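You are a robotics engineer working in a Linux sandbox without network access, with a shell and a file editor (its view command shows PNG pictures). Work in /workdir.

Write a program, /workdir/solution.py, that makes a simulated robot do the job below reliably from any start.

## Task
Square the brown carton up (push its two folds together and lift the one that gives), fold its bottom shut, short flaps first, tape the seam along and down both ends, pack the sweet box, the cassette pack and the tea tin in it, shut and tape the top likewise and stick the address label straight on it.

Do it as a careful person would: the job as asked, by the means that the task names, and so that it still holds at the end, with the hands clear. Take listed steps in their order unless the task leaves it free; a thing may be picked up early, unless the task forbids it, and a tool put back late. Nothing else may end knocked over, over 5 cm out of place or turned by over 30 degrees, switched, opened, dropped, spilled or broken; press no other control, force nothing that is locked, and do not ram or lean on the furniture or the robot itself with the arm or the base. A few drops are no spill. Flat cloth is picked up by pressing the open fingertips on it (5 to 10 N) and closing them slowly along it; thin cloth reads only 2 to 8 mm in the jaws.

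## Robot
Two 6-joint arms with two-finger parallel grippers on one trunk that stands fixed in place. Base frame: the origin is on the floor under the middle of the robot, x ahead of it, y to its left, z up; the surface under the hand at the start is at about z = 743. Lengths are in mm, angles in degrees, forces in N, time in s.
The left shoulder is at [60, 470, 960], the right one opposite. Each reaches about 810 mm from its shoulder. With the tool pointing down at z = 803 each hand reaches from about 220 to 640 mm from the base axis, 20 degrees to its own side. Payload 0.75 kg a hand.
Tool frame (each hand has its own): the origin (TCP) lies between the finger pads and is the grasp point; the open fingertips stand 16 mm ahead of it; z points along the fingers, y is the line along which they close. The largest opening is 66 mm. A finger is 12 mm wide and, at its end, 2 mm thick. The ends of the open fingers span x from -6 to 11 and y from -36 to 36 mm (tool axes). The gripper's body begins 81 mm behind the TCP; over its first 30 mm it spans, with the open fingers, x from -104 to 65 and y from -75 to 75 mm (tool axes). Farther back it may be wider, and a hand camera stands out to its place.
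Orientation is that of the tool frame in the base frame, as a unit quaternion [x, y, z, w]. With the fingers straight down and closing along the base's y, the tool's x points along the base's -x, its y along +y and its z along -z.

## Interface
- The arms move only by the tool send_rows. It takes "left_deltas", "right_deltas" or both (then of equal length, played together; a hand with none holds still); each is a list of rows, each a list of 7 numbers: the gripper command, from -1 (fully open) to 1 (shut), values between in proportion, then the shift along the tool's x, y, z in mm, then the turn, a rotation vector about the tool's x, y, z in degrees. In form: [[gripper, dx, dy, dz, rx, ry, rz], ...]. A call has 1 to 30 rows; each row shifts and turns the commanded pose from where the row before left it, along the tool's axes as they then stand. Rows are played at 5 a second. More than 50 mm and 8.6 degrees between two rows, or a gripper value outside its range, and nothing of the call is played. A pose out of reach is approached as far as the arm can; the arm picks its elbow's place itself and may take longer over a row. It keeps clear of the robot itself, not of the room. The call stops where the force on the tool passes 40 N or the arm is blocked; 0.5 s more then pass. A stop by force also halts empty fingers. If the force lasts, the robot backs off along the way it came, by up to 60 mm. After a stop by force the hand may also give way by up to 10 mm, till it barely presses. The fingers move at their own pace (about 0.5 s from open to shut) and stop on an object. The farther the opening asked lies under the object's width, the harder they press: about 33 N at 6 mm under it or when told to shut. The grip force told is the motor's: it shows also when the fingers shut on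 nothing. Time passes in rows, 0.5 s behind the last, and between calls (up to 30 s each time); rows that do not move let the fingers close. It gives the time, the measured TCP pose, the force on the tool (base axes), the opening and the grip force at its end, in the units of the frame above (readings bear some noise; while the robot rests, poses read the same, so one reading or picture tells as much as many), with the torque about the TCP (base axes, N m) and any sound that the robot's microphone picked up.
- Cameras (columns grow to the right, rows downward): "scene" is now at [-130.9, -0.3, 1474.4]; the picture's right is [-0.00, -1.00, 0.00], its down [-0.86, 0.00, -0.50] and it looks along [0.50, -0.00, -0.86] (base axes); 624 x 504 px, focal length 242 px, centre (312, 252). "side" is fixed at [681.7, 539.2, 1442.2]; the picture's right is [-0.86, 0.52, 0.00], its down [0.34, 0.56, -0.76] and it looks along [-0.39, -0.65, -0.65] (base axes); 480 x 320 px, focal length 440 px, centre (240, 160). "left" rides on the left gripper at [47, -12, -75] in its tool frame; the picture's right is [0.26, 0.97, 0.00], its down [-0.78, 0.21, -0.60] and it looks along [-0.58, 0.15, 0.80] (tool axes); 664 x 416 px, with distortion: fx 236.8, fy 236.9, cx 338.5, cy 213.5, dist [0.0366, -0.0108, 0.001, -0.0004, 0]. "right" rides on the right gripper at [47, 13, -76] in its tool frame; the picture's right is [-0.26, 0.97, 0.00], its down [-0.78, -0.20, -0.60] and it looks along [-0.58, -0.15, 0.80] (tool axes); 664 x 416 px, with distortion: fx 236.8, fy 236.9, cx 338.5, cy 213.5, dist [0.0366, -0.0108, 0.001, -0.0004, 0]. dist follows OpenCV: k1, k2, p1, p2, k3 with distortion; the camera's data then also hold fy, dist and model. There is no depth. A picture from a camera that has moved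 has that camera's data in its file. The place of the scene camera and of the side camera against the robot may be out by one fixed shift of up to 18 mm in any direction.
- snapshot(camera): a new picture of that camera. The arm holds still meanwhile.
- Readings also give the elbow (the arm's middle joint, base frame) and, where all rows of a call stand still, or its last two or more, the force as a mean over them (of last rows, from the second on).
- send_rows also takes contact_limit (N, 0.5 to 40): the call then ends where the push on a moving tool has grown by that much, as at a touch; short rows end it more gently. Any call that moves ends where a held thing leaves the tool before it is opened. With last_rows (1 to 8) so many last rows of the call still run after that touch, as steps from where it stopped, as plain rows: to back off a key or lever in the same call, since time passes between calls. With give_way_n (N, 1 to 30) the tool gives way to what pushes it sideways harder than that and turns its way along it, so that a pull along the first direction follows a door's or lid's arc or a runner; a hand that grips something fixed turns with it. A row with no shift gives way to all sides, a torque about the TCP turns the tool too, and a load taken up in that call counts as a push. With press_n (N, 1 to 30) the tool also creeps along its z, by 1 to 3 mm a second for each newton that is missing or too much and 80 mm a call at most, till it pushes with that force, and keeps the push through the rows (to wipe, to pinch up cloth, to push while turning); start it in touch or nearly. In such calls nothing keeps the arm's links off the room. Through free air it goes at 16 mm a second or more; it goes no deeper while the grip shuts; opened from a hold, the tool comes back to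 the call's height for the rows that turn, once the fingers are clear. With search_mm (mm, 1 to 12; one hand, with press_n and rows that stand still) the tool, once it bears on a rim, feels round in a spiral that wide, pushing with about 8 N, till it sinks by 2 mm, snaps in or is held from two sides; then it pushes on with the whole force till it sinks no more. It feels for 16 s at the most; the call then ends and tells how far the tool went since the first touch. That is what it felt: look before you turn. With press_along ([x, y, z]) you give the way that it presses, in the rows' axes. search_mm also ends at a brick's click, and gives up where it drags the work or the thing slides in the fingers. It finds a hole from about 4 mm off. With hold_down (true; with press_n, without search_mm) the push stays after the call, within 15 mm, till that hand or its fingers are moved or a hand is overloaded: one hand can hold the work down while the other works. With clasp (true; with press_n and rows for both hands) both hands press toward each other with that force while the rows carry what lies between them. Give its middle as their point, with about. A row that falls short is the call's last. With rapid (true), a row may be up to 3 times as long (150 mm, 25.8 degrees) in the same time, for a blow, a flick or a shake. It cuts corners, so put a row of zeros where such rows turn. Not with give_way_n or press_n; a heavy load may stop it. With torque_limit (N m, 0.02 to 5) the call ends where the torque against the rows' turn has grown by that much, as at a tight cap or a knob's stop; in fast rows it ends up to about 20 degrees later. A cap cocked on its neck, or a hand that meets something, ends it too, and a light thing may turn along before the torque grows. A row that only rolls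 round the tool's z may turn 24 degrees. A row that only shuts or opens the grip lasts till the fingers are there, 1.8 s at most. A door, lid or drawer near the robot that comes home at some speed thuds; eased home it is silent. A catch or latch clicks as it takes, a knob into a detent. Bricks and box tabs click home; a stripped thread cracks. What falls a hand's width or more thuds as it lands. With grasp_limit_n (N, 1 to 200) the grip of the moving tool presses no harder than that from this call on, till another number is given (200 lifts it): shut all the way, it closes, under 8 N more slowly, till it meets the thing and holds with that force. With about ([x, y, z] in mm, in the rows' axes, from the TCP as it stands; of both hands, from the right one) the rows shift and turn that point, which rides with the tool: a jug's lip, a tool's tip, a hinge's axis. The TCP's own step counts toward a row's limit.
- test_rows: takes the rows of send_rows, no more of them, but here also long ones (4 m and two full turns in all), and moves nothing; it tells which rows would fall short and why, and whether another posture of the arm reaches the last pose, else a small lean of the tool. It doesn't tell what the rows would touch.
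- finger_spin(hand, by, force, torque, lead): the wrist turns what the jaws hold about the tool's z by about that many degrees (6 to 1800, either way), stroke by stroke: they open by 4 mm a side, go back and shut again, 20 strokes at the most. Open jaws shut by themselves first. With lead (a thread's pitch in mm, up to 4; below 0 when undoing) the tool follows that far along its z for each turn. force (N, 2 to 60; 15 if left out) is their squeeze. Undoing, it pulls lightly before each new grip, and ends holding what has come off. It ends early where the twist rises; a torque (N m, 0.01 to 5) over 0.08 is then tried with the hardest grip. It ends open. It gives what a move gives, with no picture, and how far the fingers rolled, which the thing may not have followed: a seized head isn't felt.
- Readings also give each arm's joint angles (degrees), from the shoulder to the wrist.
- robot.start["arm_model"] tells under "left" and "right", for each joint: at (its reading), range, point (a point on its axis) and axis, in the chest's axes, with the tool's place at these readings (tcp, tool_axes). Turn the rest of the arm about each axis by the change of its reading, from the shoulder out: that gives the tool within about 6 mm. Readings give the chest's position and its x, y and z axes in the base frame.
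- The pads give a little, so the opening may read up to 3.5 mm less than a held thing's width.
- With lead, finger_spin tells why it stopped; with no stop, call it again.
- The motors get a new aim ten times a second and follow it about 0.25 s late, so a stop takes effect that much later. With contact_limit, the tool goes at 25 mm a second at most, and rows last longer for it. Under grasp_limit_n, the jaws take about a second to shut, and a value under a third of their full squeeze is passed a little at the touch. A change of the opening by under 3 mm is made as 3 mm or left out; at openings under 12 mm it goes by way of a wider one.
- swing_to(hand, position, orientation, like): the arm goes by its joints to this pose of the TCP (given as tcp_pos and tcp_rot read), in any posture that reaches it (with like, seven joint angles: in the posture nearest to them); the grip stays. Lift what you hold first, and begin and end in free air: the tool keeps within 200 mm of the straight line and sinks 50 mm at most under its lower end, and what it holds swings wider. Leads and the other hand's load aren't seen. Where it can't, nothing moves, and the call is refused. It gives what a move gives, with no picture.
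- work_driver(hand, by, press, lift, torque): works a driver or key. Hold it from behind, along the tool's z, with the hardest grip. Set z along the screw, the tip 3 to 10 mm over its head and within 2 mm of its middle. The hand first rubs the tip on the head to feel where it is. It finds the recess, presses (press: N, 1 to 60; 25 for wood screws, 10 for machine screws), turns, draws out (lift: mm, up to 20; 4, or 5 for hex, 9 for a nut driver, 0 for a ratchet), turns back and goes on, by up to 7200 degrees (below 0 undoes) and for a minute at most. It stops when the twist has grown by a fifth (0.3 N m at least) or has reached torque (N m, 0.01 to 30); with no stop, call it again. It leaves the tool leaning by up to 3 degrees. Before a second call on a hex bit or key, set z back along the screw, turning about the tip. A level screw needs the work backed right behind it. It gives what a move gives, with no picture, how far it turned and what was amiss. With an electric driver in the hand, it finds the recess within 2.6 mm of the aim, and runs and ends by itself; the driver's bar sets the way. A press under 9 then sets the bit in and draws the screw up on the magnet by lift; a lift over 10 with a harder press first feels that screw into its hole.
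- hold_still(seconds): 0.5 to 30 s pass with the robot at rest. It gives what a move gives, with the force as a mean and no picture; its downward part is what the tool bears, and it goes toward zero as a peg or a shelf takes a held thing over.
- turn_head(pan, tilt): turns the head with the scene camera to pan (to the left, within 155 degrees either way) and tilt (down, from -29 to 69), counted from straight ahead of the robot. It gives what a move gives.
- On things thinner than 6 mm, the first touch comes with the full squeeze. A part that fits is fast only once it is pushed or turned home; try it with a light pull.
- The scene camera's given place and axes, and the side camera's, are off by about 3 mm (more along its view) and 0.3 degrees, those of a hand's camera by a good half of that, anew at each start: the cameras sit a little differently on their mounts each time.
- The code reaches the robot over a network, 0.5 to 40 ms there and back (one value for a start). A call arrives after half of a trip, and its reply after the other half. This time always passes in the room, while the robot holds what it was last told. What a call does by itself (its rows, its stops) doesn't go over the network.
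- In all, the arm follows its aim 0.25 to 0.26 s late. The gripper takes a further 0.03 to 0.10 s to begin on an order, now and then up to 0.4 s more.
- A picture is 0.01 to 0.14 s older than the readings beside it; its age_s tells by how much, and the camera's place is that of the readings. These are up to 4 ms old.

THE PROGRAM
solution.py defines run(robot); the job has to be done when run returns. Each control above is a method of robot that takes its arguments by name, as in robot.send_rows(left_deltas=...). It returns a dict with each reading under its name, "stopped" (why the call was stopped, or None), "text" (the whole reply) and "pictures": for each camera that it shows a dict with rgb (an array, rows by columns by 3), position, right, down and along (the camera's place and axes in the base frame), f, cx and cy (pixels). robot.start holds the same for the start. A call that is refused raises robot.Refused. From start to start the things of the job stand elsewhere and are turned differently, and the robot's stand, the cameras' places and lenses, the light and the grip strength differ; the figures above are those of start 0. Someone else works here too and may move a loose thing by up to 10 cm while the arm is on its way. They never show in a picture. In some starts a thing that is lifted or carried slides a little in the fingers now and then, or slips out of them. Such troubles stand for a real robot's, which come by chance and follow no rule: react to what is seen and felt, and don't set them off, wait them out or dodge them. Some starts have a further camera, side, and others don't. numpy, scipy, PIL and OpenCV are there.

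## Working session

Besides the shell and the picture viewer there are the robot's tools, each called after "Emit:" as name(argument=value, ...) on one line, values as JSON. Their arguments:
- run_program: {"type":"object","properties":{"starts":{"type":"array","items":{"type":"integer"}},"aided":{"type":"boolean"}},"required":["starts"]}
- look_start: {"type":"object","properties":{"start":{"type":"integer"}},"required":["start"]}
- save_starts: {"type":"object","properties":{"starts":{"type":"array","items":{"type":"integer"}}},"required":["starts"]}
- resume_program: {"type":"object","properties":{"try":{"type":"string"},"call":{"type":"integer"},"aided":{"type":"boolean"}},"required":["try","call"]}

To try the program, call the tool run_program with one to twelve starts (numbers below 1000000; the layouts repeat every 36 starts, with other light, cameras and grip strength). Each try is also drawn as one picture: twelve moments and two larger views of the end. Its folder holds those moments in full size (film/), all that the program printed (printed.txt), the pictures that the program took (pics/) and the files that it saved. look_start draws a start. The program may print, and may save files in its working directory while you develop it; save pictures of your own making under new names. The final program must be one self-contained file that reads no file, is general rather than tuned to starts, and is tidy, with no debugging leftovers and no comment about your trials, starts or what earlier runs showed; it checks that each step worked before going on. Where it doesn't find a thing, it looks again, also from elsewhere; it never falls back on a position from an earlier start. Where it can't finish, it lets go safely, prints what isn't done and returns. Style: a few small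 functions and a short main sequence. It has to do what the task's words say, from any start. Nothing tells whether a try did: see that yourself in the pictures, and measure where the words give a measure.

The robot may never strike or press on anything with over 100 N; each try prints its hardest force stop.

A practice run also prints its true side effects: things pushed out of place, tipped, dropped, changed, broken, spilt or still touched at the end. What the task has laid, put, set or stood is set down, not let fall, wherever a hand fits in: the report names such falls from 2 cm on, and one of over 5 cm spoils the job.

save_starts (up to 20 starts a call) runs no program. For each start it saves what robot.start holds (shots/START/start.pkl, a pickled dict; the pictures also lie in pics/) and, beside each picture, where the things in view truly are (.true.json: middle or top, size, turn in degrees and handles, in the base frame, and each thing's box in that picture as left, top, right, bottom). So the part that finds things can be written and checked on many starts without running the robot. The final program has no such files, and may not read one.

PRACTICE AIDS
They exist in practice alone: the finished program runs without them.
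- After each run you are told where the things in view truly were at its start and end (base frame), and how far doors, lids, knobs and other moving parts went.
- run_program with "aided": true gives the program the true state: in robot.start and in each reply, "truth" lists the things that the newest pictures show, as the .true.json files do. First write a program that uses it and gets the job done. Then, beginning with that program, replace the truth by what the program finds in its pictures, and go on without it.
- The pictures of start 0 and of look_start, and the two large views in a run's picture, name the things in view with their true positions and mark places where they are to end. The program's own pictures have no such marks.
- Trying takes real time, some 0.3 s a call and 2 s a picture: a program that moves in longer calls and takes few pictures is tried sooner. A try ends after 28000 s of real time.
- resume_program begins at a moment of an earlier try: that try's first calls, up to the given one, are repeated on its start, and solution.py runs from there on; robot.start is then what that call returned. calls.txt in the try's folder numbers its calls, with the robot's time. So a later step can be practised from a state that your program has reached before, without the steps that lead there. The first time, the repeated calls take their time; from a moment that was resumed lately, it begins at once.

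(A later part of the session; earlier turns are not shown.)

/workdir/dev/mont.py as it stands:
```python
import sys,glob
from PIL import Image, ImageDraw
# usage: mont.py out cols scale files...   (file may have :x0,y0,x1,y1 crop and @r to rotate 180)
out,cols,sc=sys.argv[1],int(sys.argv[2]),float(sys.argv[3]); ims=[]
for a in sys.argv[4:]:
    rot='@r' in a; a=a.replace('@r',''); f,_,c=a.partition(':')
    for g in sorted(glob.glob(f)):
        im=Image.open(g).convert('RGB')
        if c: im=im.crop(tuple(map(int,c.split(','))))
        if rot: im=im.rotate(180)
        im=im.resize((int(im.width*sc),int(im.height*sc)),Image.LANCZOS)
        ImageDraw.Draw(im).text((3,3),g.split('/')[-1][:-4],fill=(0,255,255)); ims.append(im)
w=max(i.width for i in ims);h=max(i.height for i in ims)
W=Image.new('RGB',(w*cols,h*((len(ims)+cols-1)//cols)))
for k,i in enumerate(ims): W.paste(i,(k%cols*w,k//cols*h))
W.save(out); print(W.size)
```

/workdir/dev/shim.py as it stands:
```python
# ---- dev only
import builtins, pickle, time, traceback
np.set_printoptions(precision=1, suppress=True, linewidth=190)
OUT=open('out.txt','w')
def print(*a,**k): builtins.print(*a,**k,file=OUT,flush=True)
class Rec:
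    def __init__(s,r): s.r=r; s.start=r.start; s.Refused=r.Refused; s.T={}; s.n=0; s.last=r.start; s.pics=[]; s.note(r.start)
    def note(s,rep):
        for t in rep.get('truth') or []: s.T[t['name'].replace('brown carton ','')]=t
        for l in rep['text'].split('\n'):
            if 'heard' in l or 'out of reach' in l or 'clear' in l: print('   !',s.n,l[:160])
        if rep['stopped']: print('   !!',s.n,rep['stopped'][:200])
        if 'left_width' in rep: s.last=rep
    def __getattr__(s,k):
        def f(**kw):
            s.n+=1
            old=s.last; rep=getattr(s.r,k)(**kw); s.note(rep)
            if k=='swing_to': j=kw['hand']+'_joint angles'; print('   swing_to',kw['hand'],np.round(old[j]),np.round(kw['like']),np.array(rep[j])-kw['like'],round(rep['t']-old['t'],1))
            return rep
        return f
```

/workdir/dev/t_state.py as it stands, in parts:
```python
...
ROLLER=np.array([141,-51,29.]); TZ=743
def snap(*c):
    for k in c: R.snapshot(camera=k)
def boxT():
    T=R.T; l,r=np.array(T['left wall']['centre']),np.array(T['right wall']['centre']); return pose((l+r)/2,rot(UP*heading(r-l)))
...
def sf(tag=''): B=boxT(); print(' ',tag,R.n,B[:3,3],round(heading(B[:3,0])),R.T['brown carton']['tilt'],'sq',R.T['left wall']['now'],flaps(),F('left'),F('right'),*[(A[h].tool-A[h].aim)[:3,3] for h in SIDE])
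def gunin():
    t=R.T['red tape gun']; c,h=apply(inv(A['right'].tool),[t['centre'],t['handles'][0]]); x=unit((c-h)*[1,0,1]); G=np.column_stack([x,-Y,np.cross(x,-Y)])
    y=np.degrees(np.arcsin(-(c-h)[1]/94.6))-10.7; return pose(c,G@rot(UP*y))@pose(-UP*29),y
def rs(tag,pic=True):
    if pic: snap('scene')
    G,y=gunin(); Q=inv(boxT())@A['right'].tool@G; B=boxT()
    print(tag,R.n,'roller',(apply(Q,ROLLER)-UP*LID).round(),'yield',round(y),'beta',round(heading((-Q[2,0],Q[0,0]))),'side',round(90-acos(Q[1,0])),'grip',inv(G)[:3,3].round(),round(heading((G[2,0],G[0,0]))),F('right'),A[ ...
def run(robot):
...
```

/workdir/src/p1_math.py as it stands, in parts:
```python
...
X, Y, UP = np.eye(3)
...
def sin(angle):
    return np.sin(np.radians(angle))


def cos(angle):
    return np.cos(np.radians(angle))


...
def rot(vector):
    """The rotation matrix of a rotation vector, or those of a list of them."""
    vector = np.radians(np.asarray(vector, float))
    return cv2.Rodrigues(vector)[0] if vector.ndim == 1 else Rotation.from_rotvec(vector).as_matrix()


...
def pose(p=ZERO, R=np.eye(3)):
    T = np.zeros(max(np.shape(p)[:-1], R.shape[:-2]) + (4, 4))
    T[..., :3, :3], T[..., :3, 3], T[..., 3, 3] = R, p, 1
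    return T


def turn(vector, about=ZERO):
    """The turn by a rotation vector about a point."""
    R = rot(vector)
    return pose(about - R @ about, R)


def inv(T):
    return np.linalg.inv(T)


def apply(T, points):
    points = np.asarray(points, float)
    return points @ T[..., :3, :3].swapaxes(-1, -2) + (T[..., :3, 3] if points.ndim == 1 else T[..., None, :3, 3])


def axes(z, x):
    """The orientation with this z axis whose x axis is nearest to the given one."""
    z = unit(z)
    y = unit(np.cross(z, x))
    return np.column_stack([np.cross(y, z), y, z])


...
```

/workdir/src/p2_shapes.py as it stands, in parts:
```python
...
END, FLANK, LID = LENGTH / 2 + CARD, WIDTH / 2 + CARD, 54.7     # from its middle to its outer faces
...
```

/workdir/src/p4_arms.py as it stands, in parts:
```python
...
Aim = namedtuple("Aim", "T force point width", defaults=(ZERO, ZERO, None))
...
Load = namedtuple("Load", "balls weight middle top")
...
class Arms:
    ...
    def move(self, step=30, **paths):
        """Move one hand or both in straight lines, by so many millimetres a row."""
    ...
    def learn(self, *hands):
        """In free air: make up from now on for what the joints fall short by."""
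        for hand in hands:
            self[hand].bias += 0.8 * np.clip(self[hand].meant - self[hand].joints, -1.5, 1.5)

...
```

```bash
cd /workdir; SKIP='scene\|/000_' ./last 3 0.7 3
```

```text
runs/047_start11
 swing_to left [ 72. 25. 0. 86. -38. 41. 64.] [ 72. 25. 0. 86. -38. 41. 64.] [ 0. 0. 0. 0. -0.2 0.1 0. ] 0.9
 swing_to right [ 24. 21. 0. 65. 23. 61. -42.] [ 24. 21. 0. 65. 23. 61. -42.] [ 0. 0.7 0. 0.2 -0.2 0.1 0. ] 0.7
 5 [378.5 -77. 872. ] -31 90 sq 87.4 [90, 90, 90, 90] [ 2. -1. 24.] [ 1. 1. -2.] [ 2.2 -1.3 -0.2] [ 0.7 -0.2 -9.5]
near 8 roller [138. 1. -57.] yield -1 beta 13 side 4 grip [-69. -22. 19.] 39 [ 6. 4. -3.] 21.8 box [378. -77.] -31 [90, 90]
[ 0.1 -1.3 -0.1 0.1 -0.1 -0.1]
 ! 9 heard: rip
(113.5, -55, -90, 14, 11, 4.5) 9 roller [126. 4. -49.] yield 7 beta 13 side 4 grip [-71. -21. 18.] 40 [ 4. -5. -7.] 24.1 box [376. -79.] -31 [90, 90]
 e [ 3.7 -1.3 8.9]
 ! 10 heard: rip
(113.5, -15, -90, 18, 11, 4.5) 10 roller [126. -3. -15.] yield 9 beta 17 side 2 grip [-72. -22. 19.] 41 [ 6. -3. -8.] 24.6 box [376. -79.] -31 [90, 90]
 e [ 0.9 -1.1 2.5]
(113.5, -2, -90, 24, 11, 4.5) 11 roller [121. -2. 5.] yield 9 beta 23 side 3 grip [-71. -22. 19.] 41 [9. 2. 1.] 24.8 box [378. -78.] -31 [90, 90]
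 e [-2.3 -1.4 9.3]
(113.5, -2, -45, 26, 11, 5) 12 roller [112. -8. 9.] yield 8 beta 24 side 1 grip [-70. -23. 19.] 42 [ 4. -1. -2.] 24.6 box [378. -78.] -31 [90, 90]
 e [-5.1 -1. 5.1]
(113.5, -2, 0, 28, 10, 6) 13 roller [114. -8. 9.] yield 9 beta 28 side 1 grip [-72. -22. 19.] 42 [6. 4. 5.] 24.6 box [378. -78.] -31 [90, 90]
 e [-2.2 -0.9 0.6]
(80, -2, 0, 30, 9, 7) 14 roller [81. -9. 12.] yield 10 beta 31 side 1 grip [-70. -22. 19.] 42 [4. 4. 5.] 25.2 box [378. -78.] -31 [90, 90]
 e [-3.3 -1.3 0.9]
(30, -2, 0, 30, 9, 7) 15 roller [ 31. -11. 12.] yield 9 beta 31 side 0 grip [-70. -23. 19.] 43 [-1. -5. 2.] 25.1 box [378. -78.] -31 [90, 90]
 e [-4.3 -0.4 0.7]
moved 19 roller [30. -9. 12.] yield 9 beta 31 side 1 grip [-70. -22. 19.] 42 [-0. -4. 1.] 25.1 box [378. -78.] -31 [90, 90]
 19 [378.5 -77.5 872. ] -31 90 sq 87.4 [90, 90, 90, 90] [ 1. -1. 26.] [-0. -4. 1.] [ 2.3 -0.1 -0.1] [-3.8 1.8 1.2]
 ! 22 heard: snap
(-40, -2, 0, 42, 8, 6) 22 roller [-36. -12. 12.] yield 9 beta 44 side 1 grip [-71. -23. 18.] 43 [ 1. -5. -1.] 25.1 box [378. -78.] -31 [90, 90]
 e [-3.6 -1.8 -1.9]
(-100, -2, 0, 58, 7, 5.5) 23 roller [-98. -16. 12.] yield 9 beta 60 side 0 grip [-70. -24. 18.] 43 [ 2. -7. -1.] 24.9 box [378. -78.] -31 [90, 90]
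 e [-4.2 -3.1 -4.9]
(-113.5, 0, 0, 60, 6, 5.5) 25 roller [-163. -33. -37.] yield -8 beta 44 side -3 grip [-71. -22. 15.] 46 [ 1. -5. -4.] 23.4 box [378. -78.] -31 [54, 90]
 e [-8.6 -3.8 -8.7]
(-113.5, 0, 30, 62, 4, 7) 26 roller [-154. -35. -41.] yield -9 beta 48 side -5 grip [-72. -23. 15.] 46 [ 2. -7. -6.] 23.2 box [378. -78.] -31 [53, 90]
 e [ 0.1 -0.6 -14.7]
(-113.5, 0, 60, 64, 0, 12) 27 roller [-132. -36. -40.] yield -9 beta 55 side -6 grip [-73. -22. 15.] 46 [ 1. -7. -4.] 23.2 box [378. -78.] -31 [53, 90]
 e [ 12.8 2.7 -19.5]
(-113.5, 0, 90, 64, -5, 10) 28 roller [-130. -36. -30.] yield -11 beta 57 side -6 grip [-73. -22. 16.] 48 [-1. -2. -4.] 24.8 box [378. -78.] -31 [53, 90]
 e [11. 3.3 -8.2]
(-113.5, -20, 90, 63, -11, 7) 29 roller [-130. -39. -31.] yield -12 beta 61 side -7 grip [-73. -22. 16.] 49 [-3. 3. -2.] 24.9 box [382. -80.] -31 [53, 90]
 e [ 4.4 1. -4.4]
(-113.5, -55, 90, 62, -12, 7) 30 roller [-132. -43. -64.] yield -13 beta 61 side -8 grip [-72. -21. 15.] 50 [-4. 3. -2.] 25.2 box [382. -80.] -31 [53, 90]
 e [ 3.8 0.8 -3.4]
cpu 0.21727343
(1392, 582)
```

View /workdir/v/a.png

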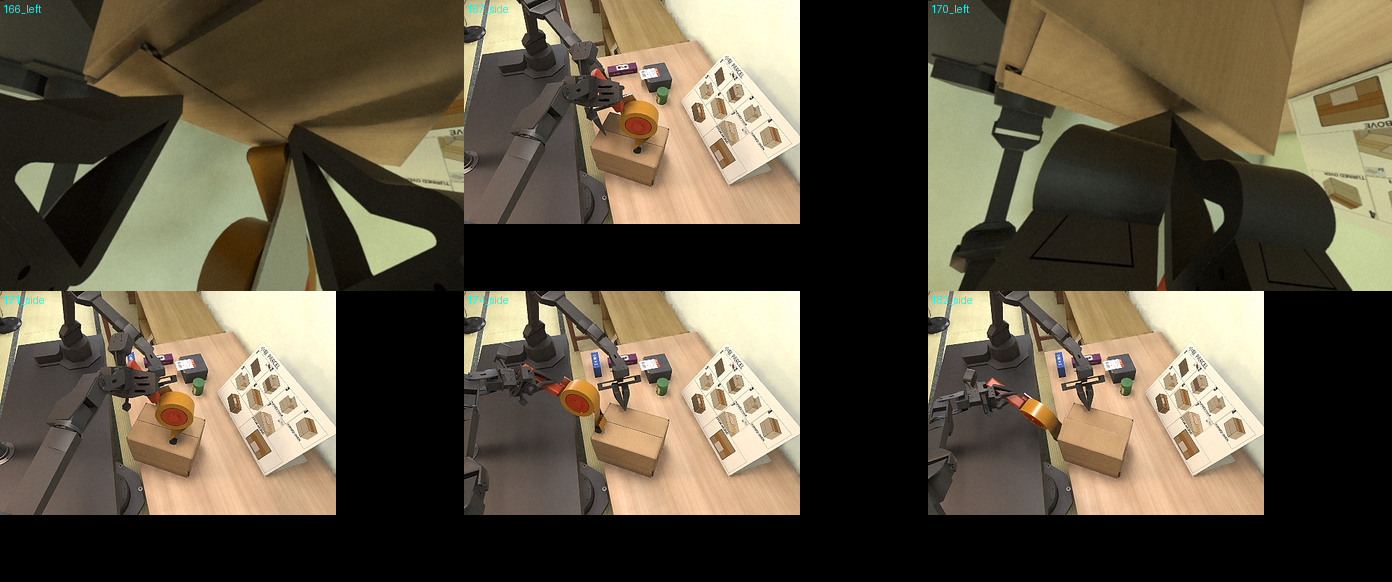

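```bash
cd /workdir; ls runs/047_start11/film runs/037_start11/pics runs/038_start11/pics runs/039_start11/pics | tr '\n' ' '; for r in 037 038 039; do echo "-- $r"; sed -n '/^def main/,$p' runs/${r}*/solution.py | grep -v "def \|k,G=\|return\|b.quiet\|b.snap('scene','side')" | cut -c1-260; cat runs/$r*/out.txt | tr -s ' ' | cut -c1-110; done
```

```text
runs/037_start11/pics: 132_scene.json 132_scene.png 133_scene.json 133_scene.png 134_side.json 134_side.png 137_scene.json 137_scene.png 138_side.json 138_side.png 140_scene.json 140_scene.png 142_scene.json 142_scene.png 143_side.json 143_side.png 145_scene.json 145_scene.png 149_scene.json 149_scene.png 151_scene.json 151_scene.png 153_scene.json 153_scene.png 154_side.json 154_side.png 155_left.json 155_left.png  runs/038_start11/pics: 159_left.json 159_left.png 160_scene.json 160_scene.png 161_side.json 161_side.png 163_scene.json 163_scene.png 164_side.json 164_side.png 165_left.json 165_left.png 168_scene.json 168_scene.png 169_left.json 169_left.png 171_scene.json 171_scene.png 173_scene.json 173_scene.png 174_side.json 174_side.png 176_scene.json 176_scene.png 177_side.json 177_side.png 179_scene.json 179_scene.png 180_side.json 180_side.png 182_scene.json 182_scene.png 183_side.json 183_side.png 184_left.json 184_left.png  runs/039_start11/pics: 133_scene.json 133_scene.png 134_scene.json 134_scene.png 135_side.json 135_side.png 137_scene.json 137_scene.png 139_scene.json 139_scene.png 141_scene.json 141_scene.png 143_scene.json 143_scene.png 145_scene.json 145_scene.png 147_side.json 147_side.png 149_scene.json 149_scene.png 151_scene.json 151_scene.png 153_scene.json 153_scene.png 155_scene.json 155_scene.png 157_scene.json 157_scene.png 159_side.json 159_side.png 161_scene.json 161_scene.png 163_scene.json 163_scene.png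 165_scene.json 165_scene.png 167_scene.json 167_scene.png 169_scene.json 169_scene.png 171_side.json 171_side.png  runs/047_start11/film: 00_192s.png 01_193s.png 02_193s.png 03_201s.png 04_213s.png 05_213s.png 06_216s.png 07_216s.png 08_227s.png 09_230s.png 10_230s.png 11_230s.png -- 037
    c,u,v=boxf(b); IN=gunin(b)
    b.go('right',*at(100,-45,-55),step=4); b.r.hold_still(seconds=1); rs(b,'wall'); b.snap('side')
    b.go('right',*at(100,-15,-55),step=5); rs(b,'up'); b.go('right',*at(160,15,-45),step=8); rs(b,'off'); b.snap('side')
    b.via('right',[at(120,40,-20),at(90,25,-3)],step=15); rs(b,'top'); b.go('right',*at(90,12,-3),step=5);  b.push['right']=-UP*9; b.go('right',*at(90,12,-3)); b.r.hold_still(seconds=1); rs(b,'on')
    b.go('right',*at(40,12,-3),step=6); rs(b,'on'); b.push['right']=UP*0; b.go('right',*at(40,50,-10),step=6); rs(b,'off'); b.snap('side','left'); sf(b)
wall roller [125. 3. -69.] yield 8 tilt 92 [ 5. -3. -2.] 24.1 [376.5 -36. 872. ] q6 129.3 []
up roller [126. -2. -44.] yield 9 tilt 92 [ 3. -2. -8.] 24.2 [376.5 -36. 872. ] q6 134.1 []
off roller [171. 2. 3.] yield 6 tilt 91 [-5. -1. -6.] 23.2 [376.5 -36. 872. ] q6 143.9 []
top roller [87. 12. 27.] yield 0 tilt 93 [ 6. 4. -1.] 21.8 [376.5 -36. 872. ] q6 174.1 []
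on roller [81. 14. 13.] yield -1 tilt 93 [5. 3. 7.] 21.8 [376.5 -36. 872. ] q6 173.7 ['heard: rip']
on roller [69. 12. 13.] yield -1 tilt 93 [5. 2. 7.] 21.8 [376.5 -36. 872. ] q6 176.1 ['right hand out of reach
off roller [66. 12. 58.] yield -2 tilt 94 [-6. -4. -8.] 21.8 [376.5 -36. 872. ] q6 169.9 []
 [321.0, -88.0, 872.0] -46.0 90 sq 88.7 ('b', [90, 90, 90, 90]) ('t', [0, -99, 1, 1]) [ 1. -4. 20.] [-6. -4. -
-- 038
    c,u,v=boxf(b); IN=gunin(b)
    b.go('right',*at(20,50,-25),step=10,learn=True); rs(b,'air'); b.snap('side','left')
    b.go('right',*at(0,12,-25),step=5); b.push['right']=-UP*5; b.go('right',*at(0,12,-25)); rs(b,'on'); b.snap('left'); b.push['right']=UP*0
    b.go('right',*at(-10,25,-30),step=6); rs(b,'off')
    for be in(-40,-50): b.go('right',*at(-10,45,be),step=6); rs(b,be); b.snap('side')
    b.go('right',*at(-10,80,-50),step=6); rs(b,'up'); b.snap('side')
    b.go('right',*at(100,120,-50),step=15); rs(b,'back'); b.snap('side','left'); print([(k,t) for k,t in T.items() if 'tape' in k])
air roller [21. 1. 50.] yield -2 tilt 89 [-1. 1. -2.] 21.8 [376.5 -36. 872. ] q6 165.8 []
on roller [-4. -1. 13.] yield -2 tilt 89 [4. 2. 1.] 21.8 [376.5 -36. 872. ] q6 164.1 ['heard: snap, rip']
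off roller [-12. -2. 27.] yield -2 tilt 90 [-6. -3. -7.] 21.8 [376.5 -35.5 872. ] q6 161.2 []
-40 roller [-7. 0. 45.] yield -1 tilt 90 [-5. -2. -5.] 21.8 [376.5 -35.5 872. ] q6 155.7 []
-50 roller [-8. -0. 46.] yield -1 tilt 90 [ 0. 1. -2.] 21.8 [376.5 -35.5 872. ] q6 148.4 []
up roller [-6. -1. 75.] yield -1 tilt 89 [ 1. 0. -8.] 21.8 [376.5 -35.5 872. ] q6 154.6 []
back roller [105. 0. 120.] yield -1 tilt 90 [-8. -2. -7.] 21.8 [376.5 -35.5 872. ] q6 162.4 ['heard: snap']
[('red tape gun', {'name': 'red tape gun', 'centre': [548.0, -213.0, 1096.0], 'size': [307.0, 125.0, 58.0], 'y
-- 039
    c,u,v=boxf(b); IN=gunin(b)
    for be in(-45,-70,-95):
        b.go('right',*at(140,-15,be),step=15,learn=True); rs(b,be)
        for s in(122,114,106): b.go('right',*at(s,-15,be),step=4); rs(b,s)
        b.go('right',*at(106,-3,be),step=4); rs(b,'up'); b.go('right',*at(160,0,be),step=10); b.snap('side')
-45 roller [139. 1. -8.] yield -1 tilt 91 [-0. 0. -7.] 21.8
122 roller [126. 3. -14.] yield 0 tilt 91 [ 8. -1. -5.] 21.8
114 roller [126. 3. -18.] yield 1 tilt 91 [ 9. -2. -5.] 22.0
106 roller [125. 3. -27.] yield 4 tilt 91 [10. -2. -4.] 22.5
up roller [125. 3. -18.] yield 4 tilt 91 [ 3. -2. -8.] 22.8
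-70 roller [141. 3. -20.] yield 3 tilt 91 [-7. -0. -4.] 22.5
122 roller [127. 2. -34.] yield 4 tilt 90 [ 8. -1. -7.] 22.5
114 roller [126. 4. -32.] yield 3 tilt 90 [ 9. -3. -6.] 22.5
 ! heard: rip
106 roller [126. 4. -34.] yield 4 tilt 91 [13. -5. -5.] 22.8
up roller [126. 4. -33.] yield 6 tilt 91 [ 3. -3. -7.] 23.5
-95 roller [137. -1. -35.] yield 6 tilt 92 [-8. 1. -1.] 23.7
 ! heard: rip
122 roller [126. 2. -41.] yield 7 tilt 91 [ 11. -4. -10.] 23.7
 ! heard: rip
114 roller [126. 1. -38.] yield 6 tilt 92 [ 13. -5. -10.] 23.5
 ! heard: rip
106 roller [127. 0. -14.] yield 0 tilt 90 [ 12. -5. -10.] 22.1
up roller [123. -2. 2.] yield -1 tilt 90 [10. -2. -7.] 21.8
```

```bash
cd /workdir; python3 dev/mont.py v/a.png 3 3 runs/038_start11/pics/159_left.png:240,120,440,280 runs/038_start11/pics/184_left.png:240,120,440,280 runs/038_start11/pics/183_side.png:150,110,350,270 runs/044_start11/pics/170_side.png:150,110,350,270 runs/047_start11/pics/171_side.png:150,110,350,270 runs/047_start11/pics/183_side.png:150,110,350,270
```

```text
(1800, 960)
```

View /workdir/v/a.png

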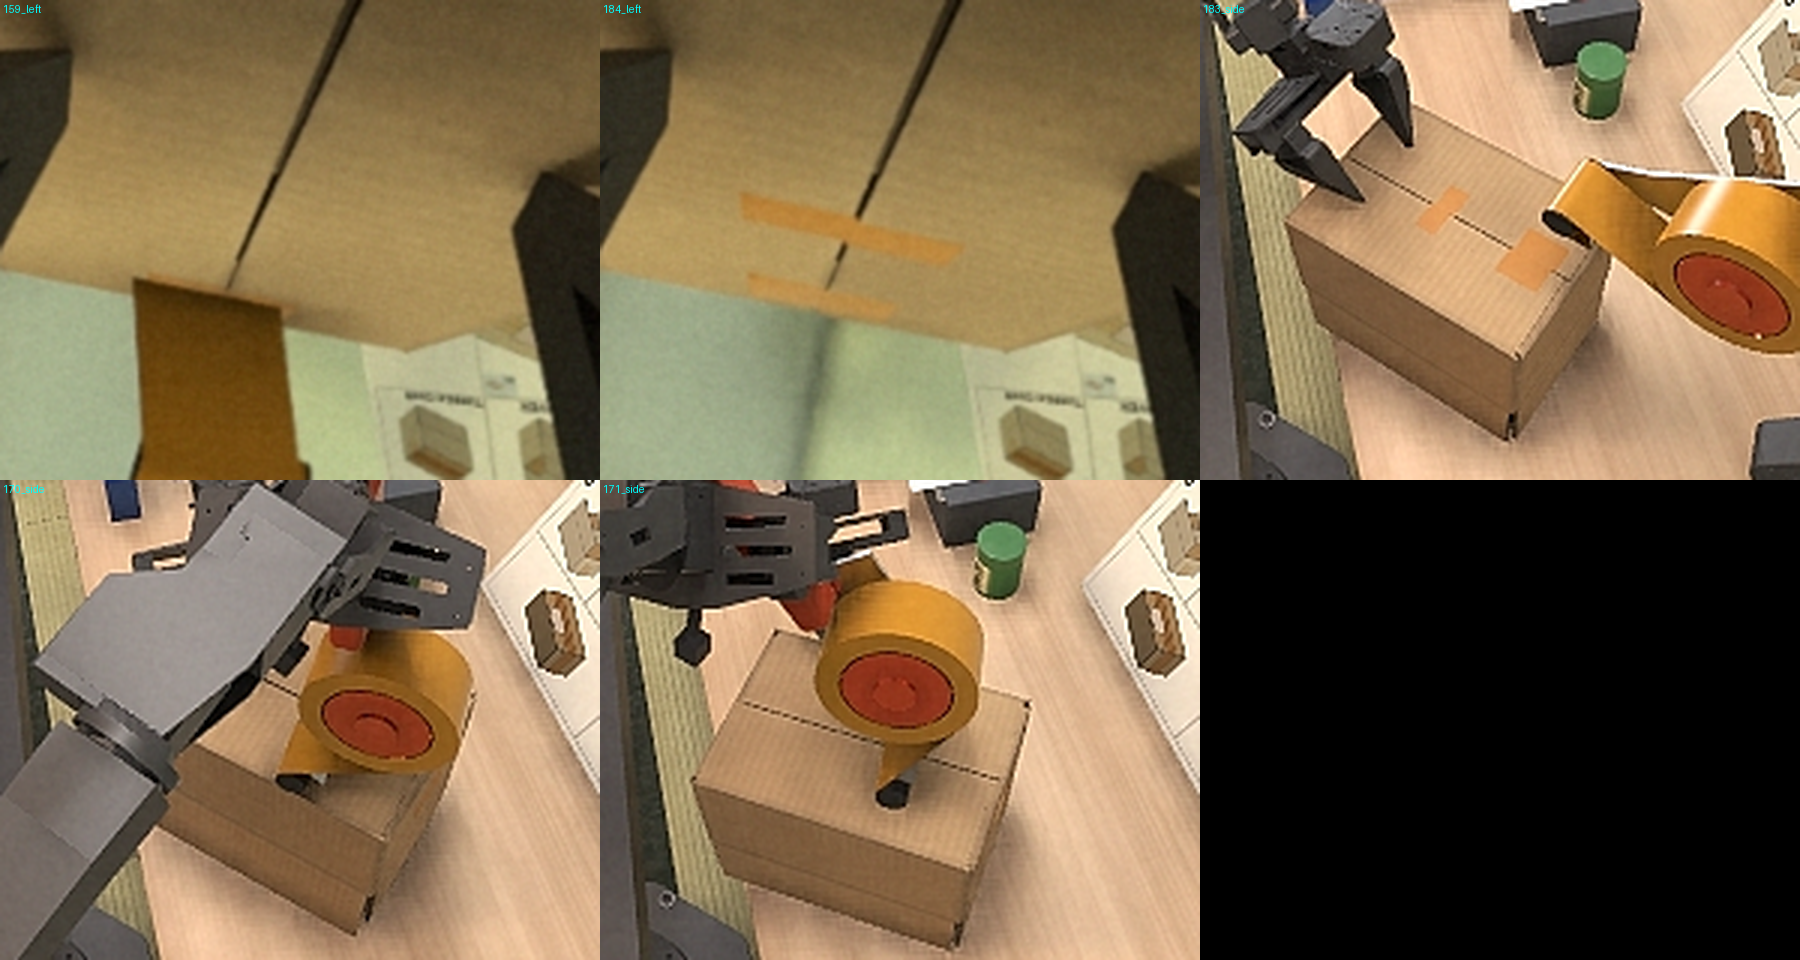

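```bash
cd /workdir; sed -i "s/'side',round(90-acos(Q\[1,0\])),'grip'/'side',round(90-acos(Q[1,0])),'tilt',R.T['red tape gun']['tilt'],'grip'/; s/,'box',B\[:2,3\].round(),round(heading(B\[:3,0\])),flaps()\[::2\])/,flaps()[::2])/" dev/t_state.py; sed -i "s/if k=='swing_to': j=/if k=='swing_to' and s.n>2: j=/" dev/shim.py
cat > dev/e_2.py <<'E'
TIP=np.array([9,0,16.])
def main():
    snap('scene','side'); G=gunin()[0]; B=boxT(); r=A['right']
    r.load=Load(np.zeros((0,4)),5,apply(G,(20,0,29)),G[:3,2]); r.bias[:]=[.1,-1.3,-.1,.1,-.1,-.1]
    def side(s,v,z,f=0,az=-50,lean=48,w=None): return Aim(B@pose((s,v,LID+z),rot(UP*az)@axes((sin(lean),0,-cos(lean)),-X))@pose(-TIP),-UP*f,TIP,w)
    def at(s,z,a,beta,tw=0,N=0,roll=0):
        n=np.array([-sin(a),0,cos(a)]); t=np.array([-cos(a),0,-sin(a)])
        return Aim(B@pose((s,0,LID+z)+n*12.5,axes(-Y,(sin(beta),0,-cos(beta)))@rot(Y*2)@rot(X*roll))@pose(-ROLLER)@turn(-UP*tw,inv(G)[:3,3])@inv(G),B[:3,:3]@(.35*t-n)*N,apply(G,ROLLER))
    A.move(10,left=[side(-70,0,10,0,0,40),side(-100,0,10,0,-30),side(-100,0,0,0,-30),side(-100,0,0,12,-30)]); B=boxT()
    def go(step,*L): A.move(step,right=[at(*l) for l in L]); rs(L[-1],0); print('       e',(inv(B)@r.tool-inv(B)@r.aim)[:3,3],'tq',np.round(np.array(R.last['right_torque'])@B[:3,1],2))
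    go(15,(160,30,0,0),(108,25,0,-8)); A.learn('right'); go(5,(108,0,0,-8,0,1))
    for s,N in((90,1),(70,3),(50,5)): go(5,(s+18,0,0,-8,0,N),(s,0,0,-8,0,N))
    go(5,(45,0,0,12,2,7),(25,0,0,12,2,7))
    go(5,(20,0,0,30,9,7),(0,0,0,30,9,7))
    go(5,(0,0,0,30,9,7,8),(-15,0,0,30,9,7,8))
    go(5,(-15,0,0,30,9,7,-8),(-30,0,0,30,9,7,-8))
    go(5,(-30,0,0,30,17,9),(-45,0,0,30,17,9))
    go(15,(-30,50,0,10),(160,60,0,10))
    snap('side','left')
E
./mk2 dev/e_2.py
```

```text
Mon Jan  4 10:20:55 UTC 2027
```

Emit:
resume_program(try="043_start11", call=113, aided=true)

```text
start 11: the program ran to its end; ended at 226 s after 18 calls; force stops 0; side effects: carton back bottom is still touched; carton front bottom is still touched; pc gun is still touched; picture: runs/048_start11/film.png
truly, at the start (base frame, mm): brown carton middle [380.0, 9.0, 745.0], turned -91.0 degrees; sweet box middle [442.0, 231.0, 761.0], turned -141.0 degrees; brown carton inside top [333.0, 9.0, 821.0], turned -91.0 degrees; cassette pack middle [306.0, 297.0, 778.0], turned -71.0 degrees; tea tin middle [585.0, 190.0, 778.0], turned 13.0 degrees; address label middle [552.0, 307.0, 818.0], turned -89.0 degrees; brown carton front bottom flap middle [289.0, 10.0, 745.0], turned to 0.0 degrees (shut 90.0, open 0.0); label feeder middle [590.0, 308.0, 780.0], turned -89.0 degrees; brown carton left bottom flap middle [293.0, 45.0, 751.0], turned to 0.0 degrees (shut 90.0, open 0.0); brown carton back bottom flap middle [287.0, -140.0, 754.0], turned to 0.0 degrees (shut 90.0, open 0.0); brown carton left wall middle [381.0, 44.0, 751.0], turned to 2.0 degrees (shut 90.0, open 0.0); brown carton back wall middle [378.0, -141.0, 754.0], turned to 178.0 degrees (shut 90.0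, open 0.0); brown carton left top flap middle [468.0, 43.0, 751.0], turned to 0.0 degrees (shut 90.0, open 0.0); brown carton front top flap middle [472.0, 8.0, 745.0], turned to 0.0 degrees (shut 90.0, open 0.0); brown carton back top flap middle [470.0, -142.0, 754.0], turned to 0.0 degrees (shut 90.0, open 0.0)
truly, at the end (base frame, mm): brown carton middle [312.0, -140.0, 872.0], turned -39.0 degrees; sweet box middle [440.0, 418.0, 761.0], turned -180.0 degrees; brown carton inside top [359.0, -80.0, 919.0], turned -39.0 degrees; cassette pack middle [304.0, 401.0, 778.0], turned -90.0 degrees; tea tin middle [585.0, 190.0, 778.0], turned 13.0 degrees; address label middle [552.0, 307.0, 818.0], turned -89.0 degrees; brown carton left bottom flap middle [303.0, -37.0, 921.0], turned to 90.3 degrees (shut 90.0, open 0.0); brown carton left wall middle [275.0, -12.0, 872.0], turned to 87.4 degrees (shut 90.0, open 0.0); red tape gun middle [498.0, -207.0, 1151.0], turned -62.0 degrees; brown carton front bottom flap middle [335.0, -110.0, 925.0], turned to 90.3 degrees (shut 90.0, open 0.0); brown carton back bottom flap middle [389.0, -54.0, 925.0], turned to 90.3 degrees (shut 90.0, open 0.0); brown carton back wall middle [412.0, -24.0, 872.0], turned to 92.6 degrees (shut 90.0, open 0.0); brown carton left top flap middle [275.0, -12.0, 784.0], turned to -0.0 degrees (shut 90.0, open 0.0); brown carton right bottom flap middle [420.0, -127.0, 921.0], turned to 90.2 degrees (shut 90.0, open 0.0); brown carton front top flap middle [312.0, -139.0, 781.0], turned to 2.3 degrees (shut 90.0, open 0.0); brown carton right wall middle [449.0, -152.0, 872.0], turned to 87.4 degrees (shut 90.0, open 0.0)
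truly, parts that move: brown carton front bottom flap turns from 90 (shut) to 0 (open) degrees: 0 at the start, 0 to 90.3 on the way, 90.3 at the end; brown carton left bottom flap turns from 90 (shut) to 0 (open) degrees: 0 at the start, 0 to 90.3 on the way, 90.3 at the end; brown carton back bottom flap turns from 90 (shut) to 0 (open) degrees: 0 at the start, 0 to 90.3 on the way, 90.3 at the end; brown carton left wall turns from 90 (shut) to 0 (open) degrees: 2 at the start, 2 to 87.4 on the way, 87.4 at the end; brown carton back wall turns from 90 (shut) to 0 (open) degrees: 178 at the start, 92.6 to 178 on the way, 92.6 at the end; brown carton left top flap turns from 90 (shut) to 0 (open) degrees: 0 at the start, 0 to 0 on the way, -0 at the end; brown carton front top flap turns from 90 (shut) to 0 (open) degrees: 0 at the start, 0 to 2.3 on the way, 2.3 at the end; brown carton back top flap turns from 90 (shut) to 0 (open) degrees: 0 at the start, 0 to 0 on the way, 0 at the end
```

```bash
cd /workdir; SKIP='scene\|/000_' ./last 2 1.3 2
```

```text
runs/048_start11
(108, 25, 0, -8) 6 roller [108. -1. 38.] yield -1 beta -8 side 2 tilt 92 grip [-68. -24. 20.] 40 [6. 3. 0.] 21.8 [90, 90]
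 e [-1.3 0.1 -0.4] tq 0.01
 ! 7 heard: rip
(108, 0, 0, -8, 0, 1) 7 roller [106. 0. 12.] yield -1 beta -8 side 2 tilt 92 grip [-68. -22. 20.] 40 [ 7. 4. -1.] 21.8 [90, 90]
 e [-1.2 1.2 -1.8] tq 0.02
(90, 0, 0, -8, 0, 1) 8 roller [91. 0. 13.] yield -1 beta -8 side 2 tilt 92 grip [-67. -23. 20.] 40 [8. 3. 0.] 21.8 [90, 90]
 e [ 0.6 0.2 -1.1] tq 0.15
(70, 0, 0, -8, 0, 3) 9 roller [68. 2. 13.] yield -1 beta -9 side 2 tilt 92 grip [-68. -23. 19.] 39 [6. 4. 1.] 21.8 [90, 90]
 e [-1.5 0.4 -1.7] tq 0.2
 ! 10 heard: rip
(50, 0, 0, -8, 0, 5) 10 roller [46. 1. 13.] yield -1 beta -9 side 2 tilt 92 grip [-67. -23. 20.] 40 [6. 3. 3.] 21.8 [90, 90]
 e [-1.5 0.6 -2.2] tq 0.23
 ! 11 heard: rip, rip
(25, 0, 0, 12, 2, 7) 11 roller [ 7. -2. 12.] yield -1 beta 8 side 2 tilt 92 grip [-68. -23. 19.] 40 [-2. -5. -2.] 21.8 [90, 90]
 e [-4.5 -1.1 -0.7] tq 0.08
 ! 12 heard: rip
(0, 0, 0, 30, 9, 7) 12 roller [-18. -4. 11.] yield 4 beta 26 side 1 tilt 90 grip [-67. -22. 20.] 41 [ 1. -5. 3.] 22.8 [90, 90]
 e [-1.6 0.3 2.1] tq -0.54
 ! 13 heard: rip
(-15, 0, 0, 30, 9, 7, 8) 13 roller [-32. -7. 11.] yield 4 beta 26 side 0 tilt 91 grip [-67. -22. 21.] 43 [ 1. -5. 4.] 23.2 [90, 90]
 e [-2. -0.3 1.8] tq -0.48
(-30, 0, 0, 30, 9, 7, -8) 14 roller [-33. -15. 14.] yield 3 beta 25 side -3 tilt 83 grip [-65. -24. 19.] 43 [ 4. -15. 2.] 22.8 [90, 90]
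 e [14.3 1.1 2.1] tq -0.26
(-45, 0, 0, 30, 17, 9) 15 roller [-41. -19. 13.] yield 9 beta 24 side -5 tilt 82 grip [-65. -23. 21.] 46 [ 8. -21. 4.] 24.8 [90, 90]
 e [26.9 2.9 2.8] tq -0.65
 ! 16 heard: snap
(160, 60, 0, 10) 16 roller [159. -22. 77.] yield -1 beta 10 side -4 tilt 86 grip [-70. -23. 20.] 47 [-5. -4. -9.] 21.8 [90, 90]
 e [-2.1 -2.3 3.8] tq 0.09
cpu 0.14203404999999997
(1726, 1080)
```

View /workdir/v/a.png

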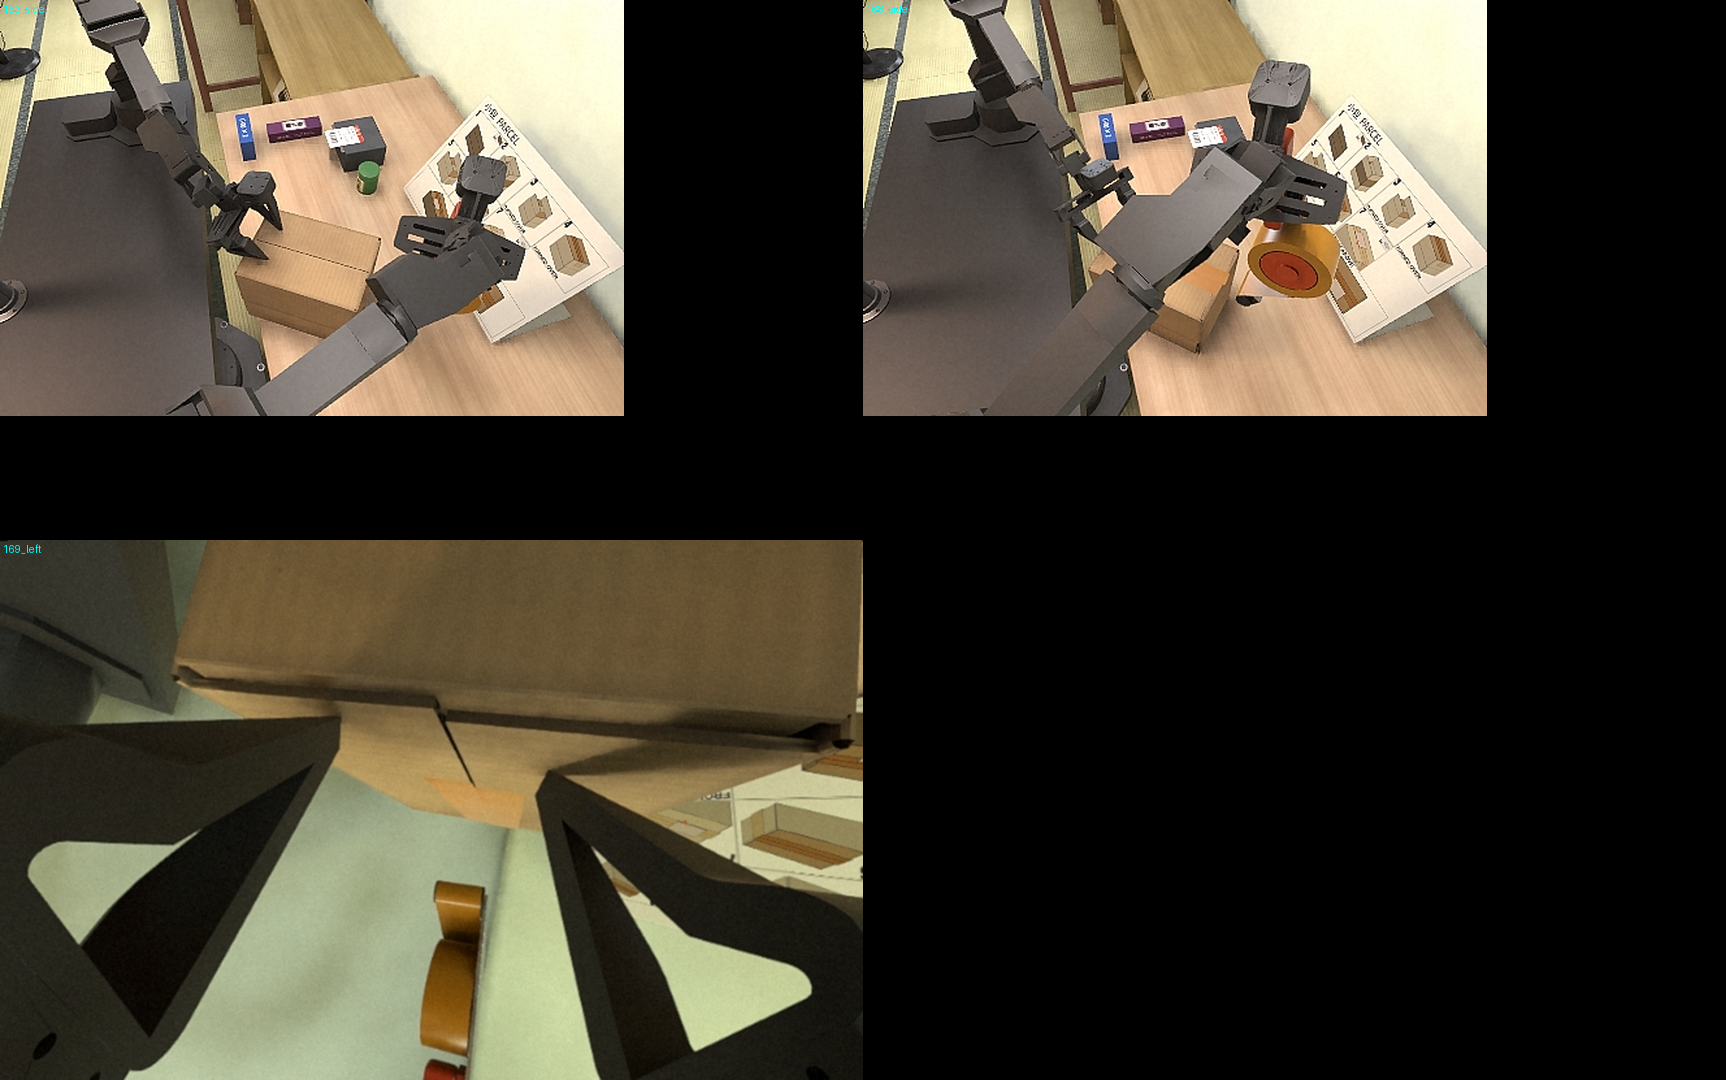

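```bash
cd /workdir
cat > dev/e_2.py <<'E'
TIP=np.array([9,0,16.])
def main():
    snap('scene','side'); G=gunin()[0]; B=boxT(); r=A['right']
    r.load=Load(np.zeros((0,4)),5,apply(G,(20,0,29)),G[:3,2]); r.bias[:]=[.1,-1.3,-.1,.1,-.1,-.1]
    def side(s,v,z,f=0,az=-50,lean=48,w=None): return Aim(B@pose((s,v,LID+z),rot(UP*az)@axes((sin(lean),0,-cos(lean)),-X))@pose(-TIP),-UP*f,TIP,w)
    def at(s,z,a,beta,tw=0,N=0):
        n=np.array([-sin(a),0,cos(a)]); t=np.array([-cos(a),0,-sin(a)])
        return Aim(B@pose((s,0,LID+z)+n*13,rot(-t*4)@axes(-Y,(sin(beta),0,-cos(beta)))@rot(X*.5*tw))@pose(-ROLLER)@turn(-UP*tw,inv(G)[:3,3])@inv(G),B[:3,:3]@(.35*t-n)*N,apply(G,ROLLER))
    A.move(10,left=[side(-70,0,10,0,0,40),side(-60,0,10),side(-60,0,0),side(-60,0,0,12)]); B=boxT()
    A.move(15,right=[at(135,-55,-90,12)]); A.learn('right'); rs('near')
    def go(step,*L): A.move(step,right=[at(*l) for l in L]); rs(L[-1],0); print('       e',(inv(B)@r.tool-inv(B)@r.aim)[:3,3],'tq',np.round(np.array(R.last['right_torque'])@B[:3,1],2))
    go(5,(END,-55,-90,12),(END,-55,-90,12,5,3))
    for z,b in((-40,14),(-25,16),(-10,18),(0,20)): go(4,(END,z,-90,b,5,3))
    go(4,(END,0,-45,22,5,4)); go(4,(END,-1,0,24,4,5)); go(6,(80,-1,0,24,3,5)); go(6,(30,-1,0,22,2,5))
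    A.move(12,left=[side(-60,0,8),side(-45,58,8,0,-55,52,0),side(-45,58,0,0,-55,52),side(-45,58,0,14,-55,52)]); rs('moved'); snap('side')
    go(6,(-40,0,0,22,1,5)); go(6,(-100,0,0,24,1,5)); snap('side')
    for l in((0,25,1,5),(30,35,0,6),(60,48,-2,6),(90,58,-4,5)): go(4,(-END,0,*l))
    go(5,(-END,-20,90,62,-6,5)); go(5,(-END,-55,90,62,-6,5))
    snap('side'); go(5,(-END,-55,90,42,-6,5)); go(10,(-END-30,-50,90,42),(-END-30,80,90,20),(0,100,0,0),(150,100,0,0))
    A.move(15,left=[side(-45,58,0,0,-55,52),side(-100,100,80,0,-55,52,66)]); snap('side','left','scene'); sf()
E
./mk2 dev/e_2.py
```

```text
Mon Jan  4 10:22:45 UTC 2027
```

Emit:
resume_program(try="043_start11", call=113, aided=true)

```text
start 11: the program ran to its end; ended at 241 s after 31 calls; force stops 0; side effects: carton back bottom is still touched; pc gun is still touched; picture: runs/049_start11/film.png
truly, at the start (base frame, mm): brown carton middle [380.0, 9.0, 745.0], turned -91.0 degrees; sweet box middle [442.0, 231.0, 761.0], turned -141.0 degrees; brown carton inside top [333.0, 9.0, 821.0], turned -91.0 degrees; cassette pack middle [306.0, 297.0, 778.0], turned -71.0 degrees; tea tin middle [585.0, 190.0, 778.0], turned 13.0 degrees; address label middle [552.0, 307.0, 818.0], turned -89.0 degrees; brown carton front bottom flap middle [289.0, 10.0, 745.0], turned to 0.0 degrees (shut 90.0, open 0.0); label feeder middle [590.0, 308.0, 780.0], turned -89.0 degrees; brown carton left bottom flap middle [293.0, 45.0, 751.0], turned to 0.0 degrees (shut 90.0, open 0.0); brown carton back bottom flap middle [287.0, -140.0, 754.0], turned to 0.0 degrees (shut 90.0, open 0.0); brown carton left wall middle [381.0, 44.0, 751.0], turned to 2.0 degrees (shut 90.0, open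 0.0); brown carton back wall middle [378.0, -141.0, 754.0], turned to 178.0 degrees (shut 90.0, open 0.0); brown carton left top flap middle [468.0, 43.0, 751.0], turned to 0.0 degrees (shut 90.0, open 0.0); brown carton front top flap middle [472.0, 8.0, 745.0], turned to 0.0 degrees (shut 90.0, open 0.0); brown carton back top flap middle [470.0, -142.0, 754.0], turned to 0.0 degrees (shut 90.0, open 0.0)
truly, at the end (base frame, mm): brown carton middle [336.0, -141.0, 872.0], turned -31.0 degrees; sweet box middle [440.0, 418.0, 761.0], turned -180.0 degrees; brown carton inside top [376.0, -76.0, 919.0], turned -31.0 degrees; cassette pack middle [304.0, 401.0, 778.0], turned -90.0 degrees; tea tin middle [585.0, 190.0, 778.0], turned 13.0 degrees; address label middle [552.0, 307.0, 818.0], turned -89.0 degrees; brown carton back bottom flap middle [401.0, -46.0, 925.0], turned to 90.3 degrees (shut 90.0, open 0.0); brown carton left bottom flap middle [315.0, -41.0, 921.0], turned to 90.1 degrees (shut 90.0, open 0.0); brown carton back wall middle [421.0, -13.0, 872.0], turned to 92.6 degrees (shut 90.0, open 0.0); red tape gun middle [221.0, 9.0, 1005.0], turned -34.0 degrees; brown carton front bottom flap middle [356.0, -109.0, 925.0], turned to 90.3 degrees (shut 90.0, open 0.0); brown carton left wall middle [283.0, -19.0, 872.0], turned to 87.4 degrees (shut 90.0, open 0.0); brown carton right bottom flap middle [442.0, -114.0, 921.0], turned to 90.2 degrees (shut 90.0, open 0.0); brown carton left top flap middle [283.0, -19.0, 784.0], turned to -0.0 degrees (shut 90.0, open 0.0); brown carton right wall middle [474.0, -135.0, 872.0], turned to 87.4 degrees (shut 90.0, open 0.0); brown carton front top flap middle [336.0, -141.0, 781.0], turned to 0.7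 degrees (shut 90.0, open 0.0)
truly, parts that move: brown carton front bottom flap turns from 90 (shut) to 0 (open) degrees: 0 at the start, 0 to 90.3 on the way, 90.3 at the end; brown carton left bottom flap turns from 90 (shut) to 0 (open) degrees: 0 at the start, 0 to 90.3 on the way, 90.1 at the end; brown carton back bottom flap turns from 90 (shut) to 0 (open) degrees: 0 at the start, 0 to 90.3 on the way, 90.3 at the end; brown carton left wall turns from 90 (shut) to 0 (open) degrees: 2 at the start, 2 to 87.4 on the way, 87.4 at the end; brown carton back wall turns from 90 (shut) to 0 (open) degrees: 178 at the start, 92.6 to 178 on the way, 92.6 at the end; brown carton left top flap turns from 90 (shut) to 0 (open) degrees: 0 at the start, 0 to 0 on the way, -0 at the end; brown carton front top flap turns from 90 (shut) to 0 (open) degrees: 0 at the start, 0 to 0.8 on the way, 0.7 at the end; brown carton back top flap turns from 90 (shut) to 0 (open) degrees: 0 at the start, 0 to 0 on the way, 0 at the end
```

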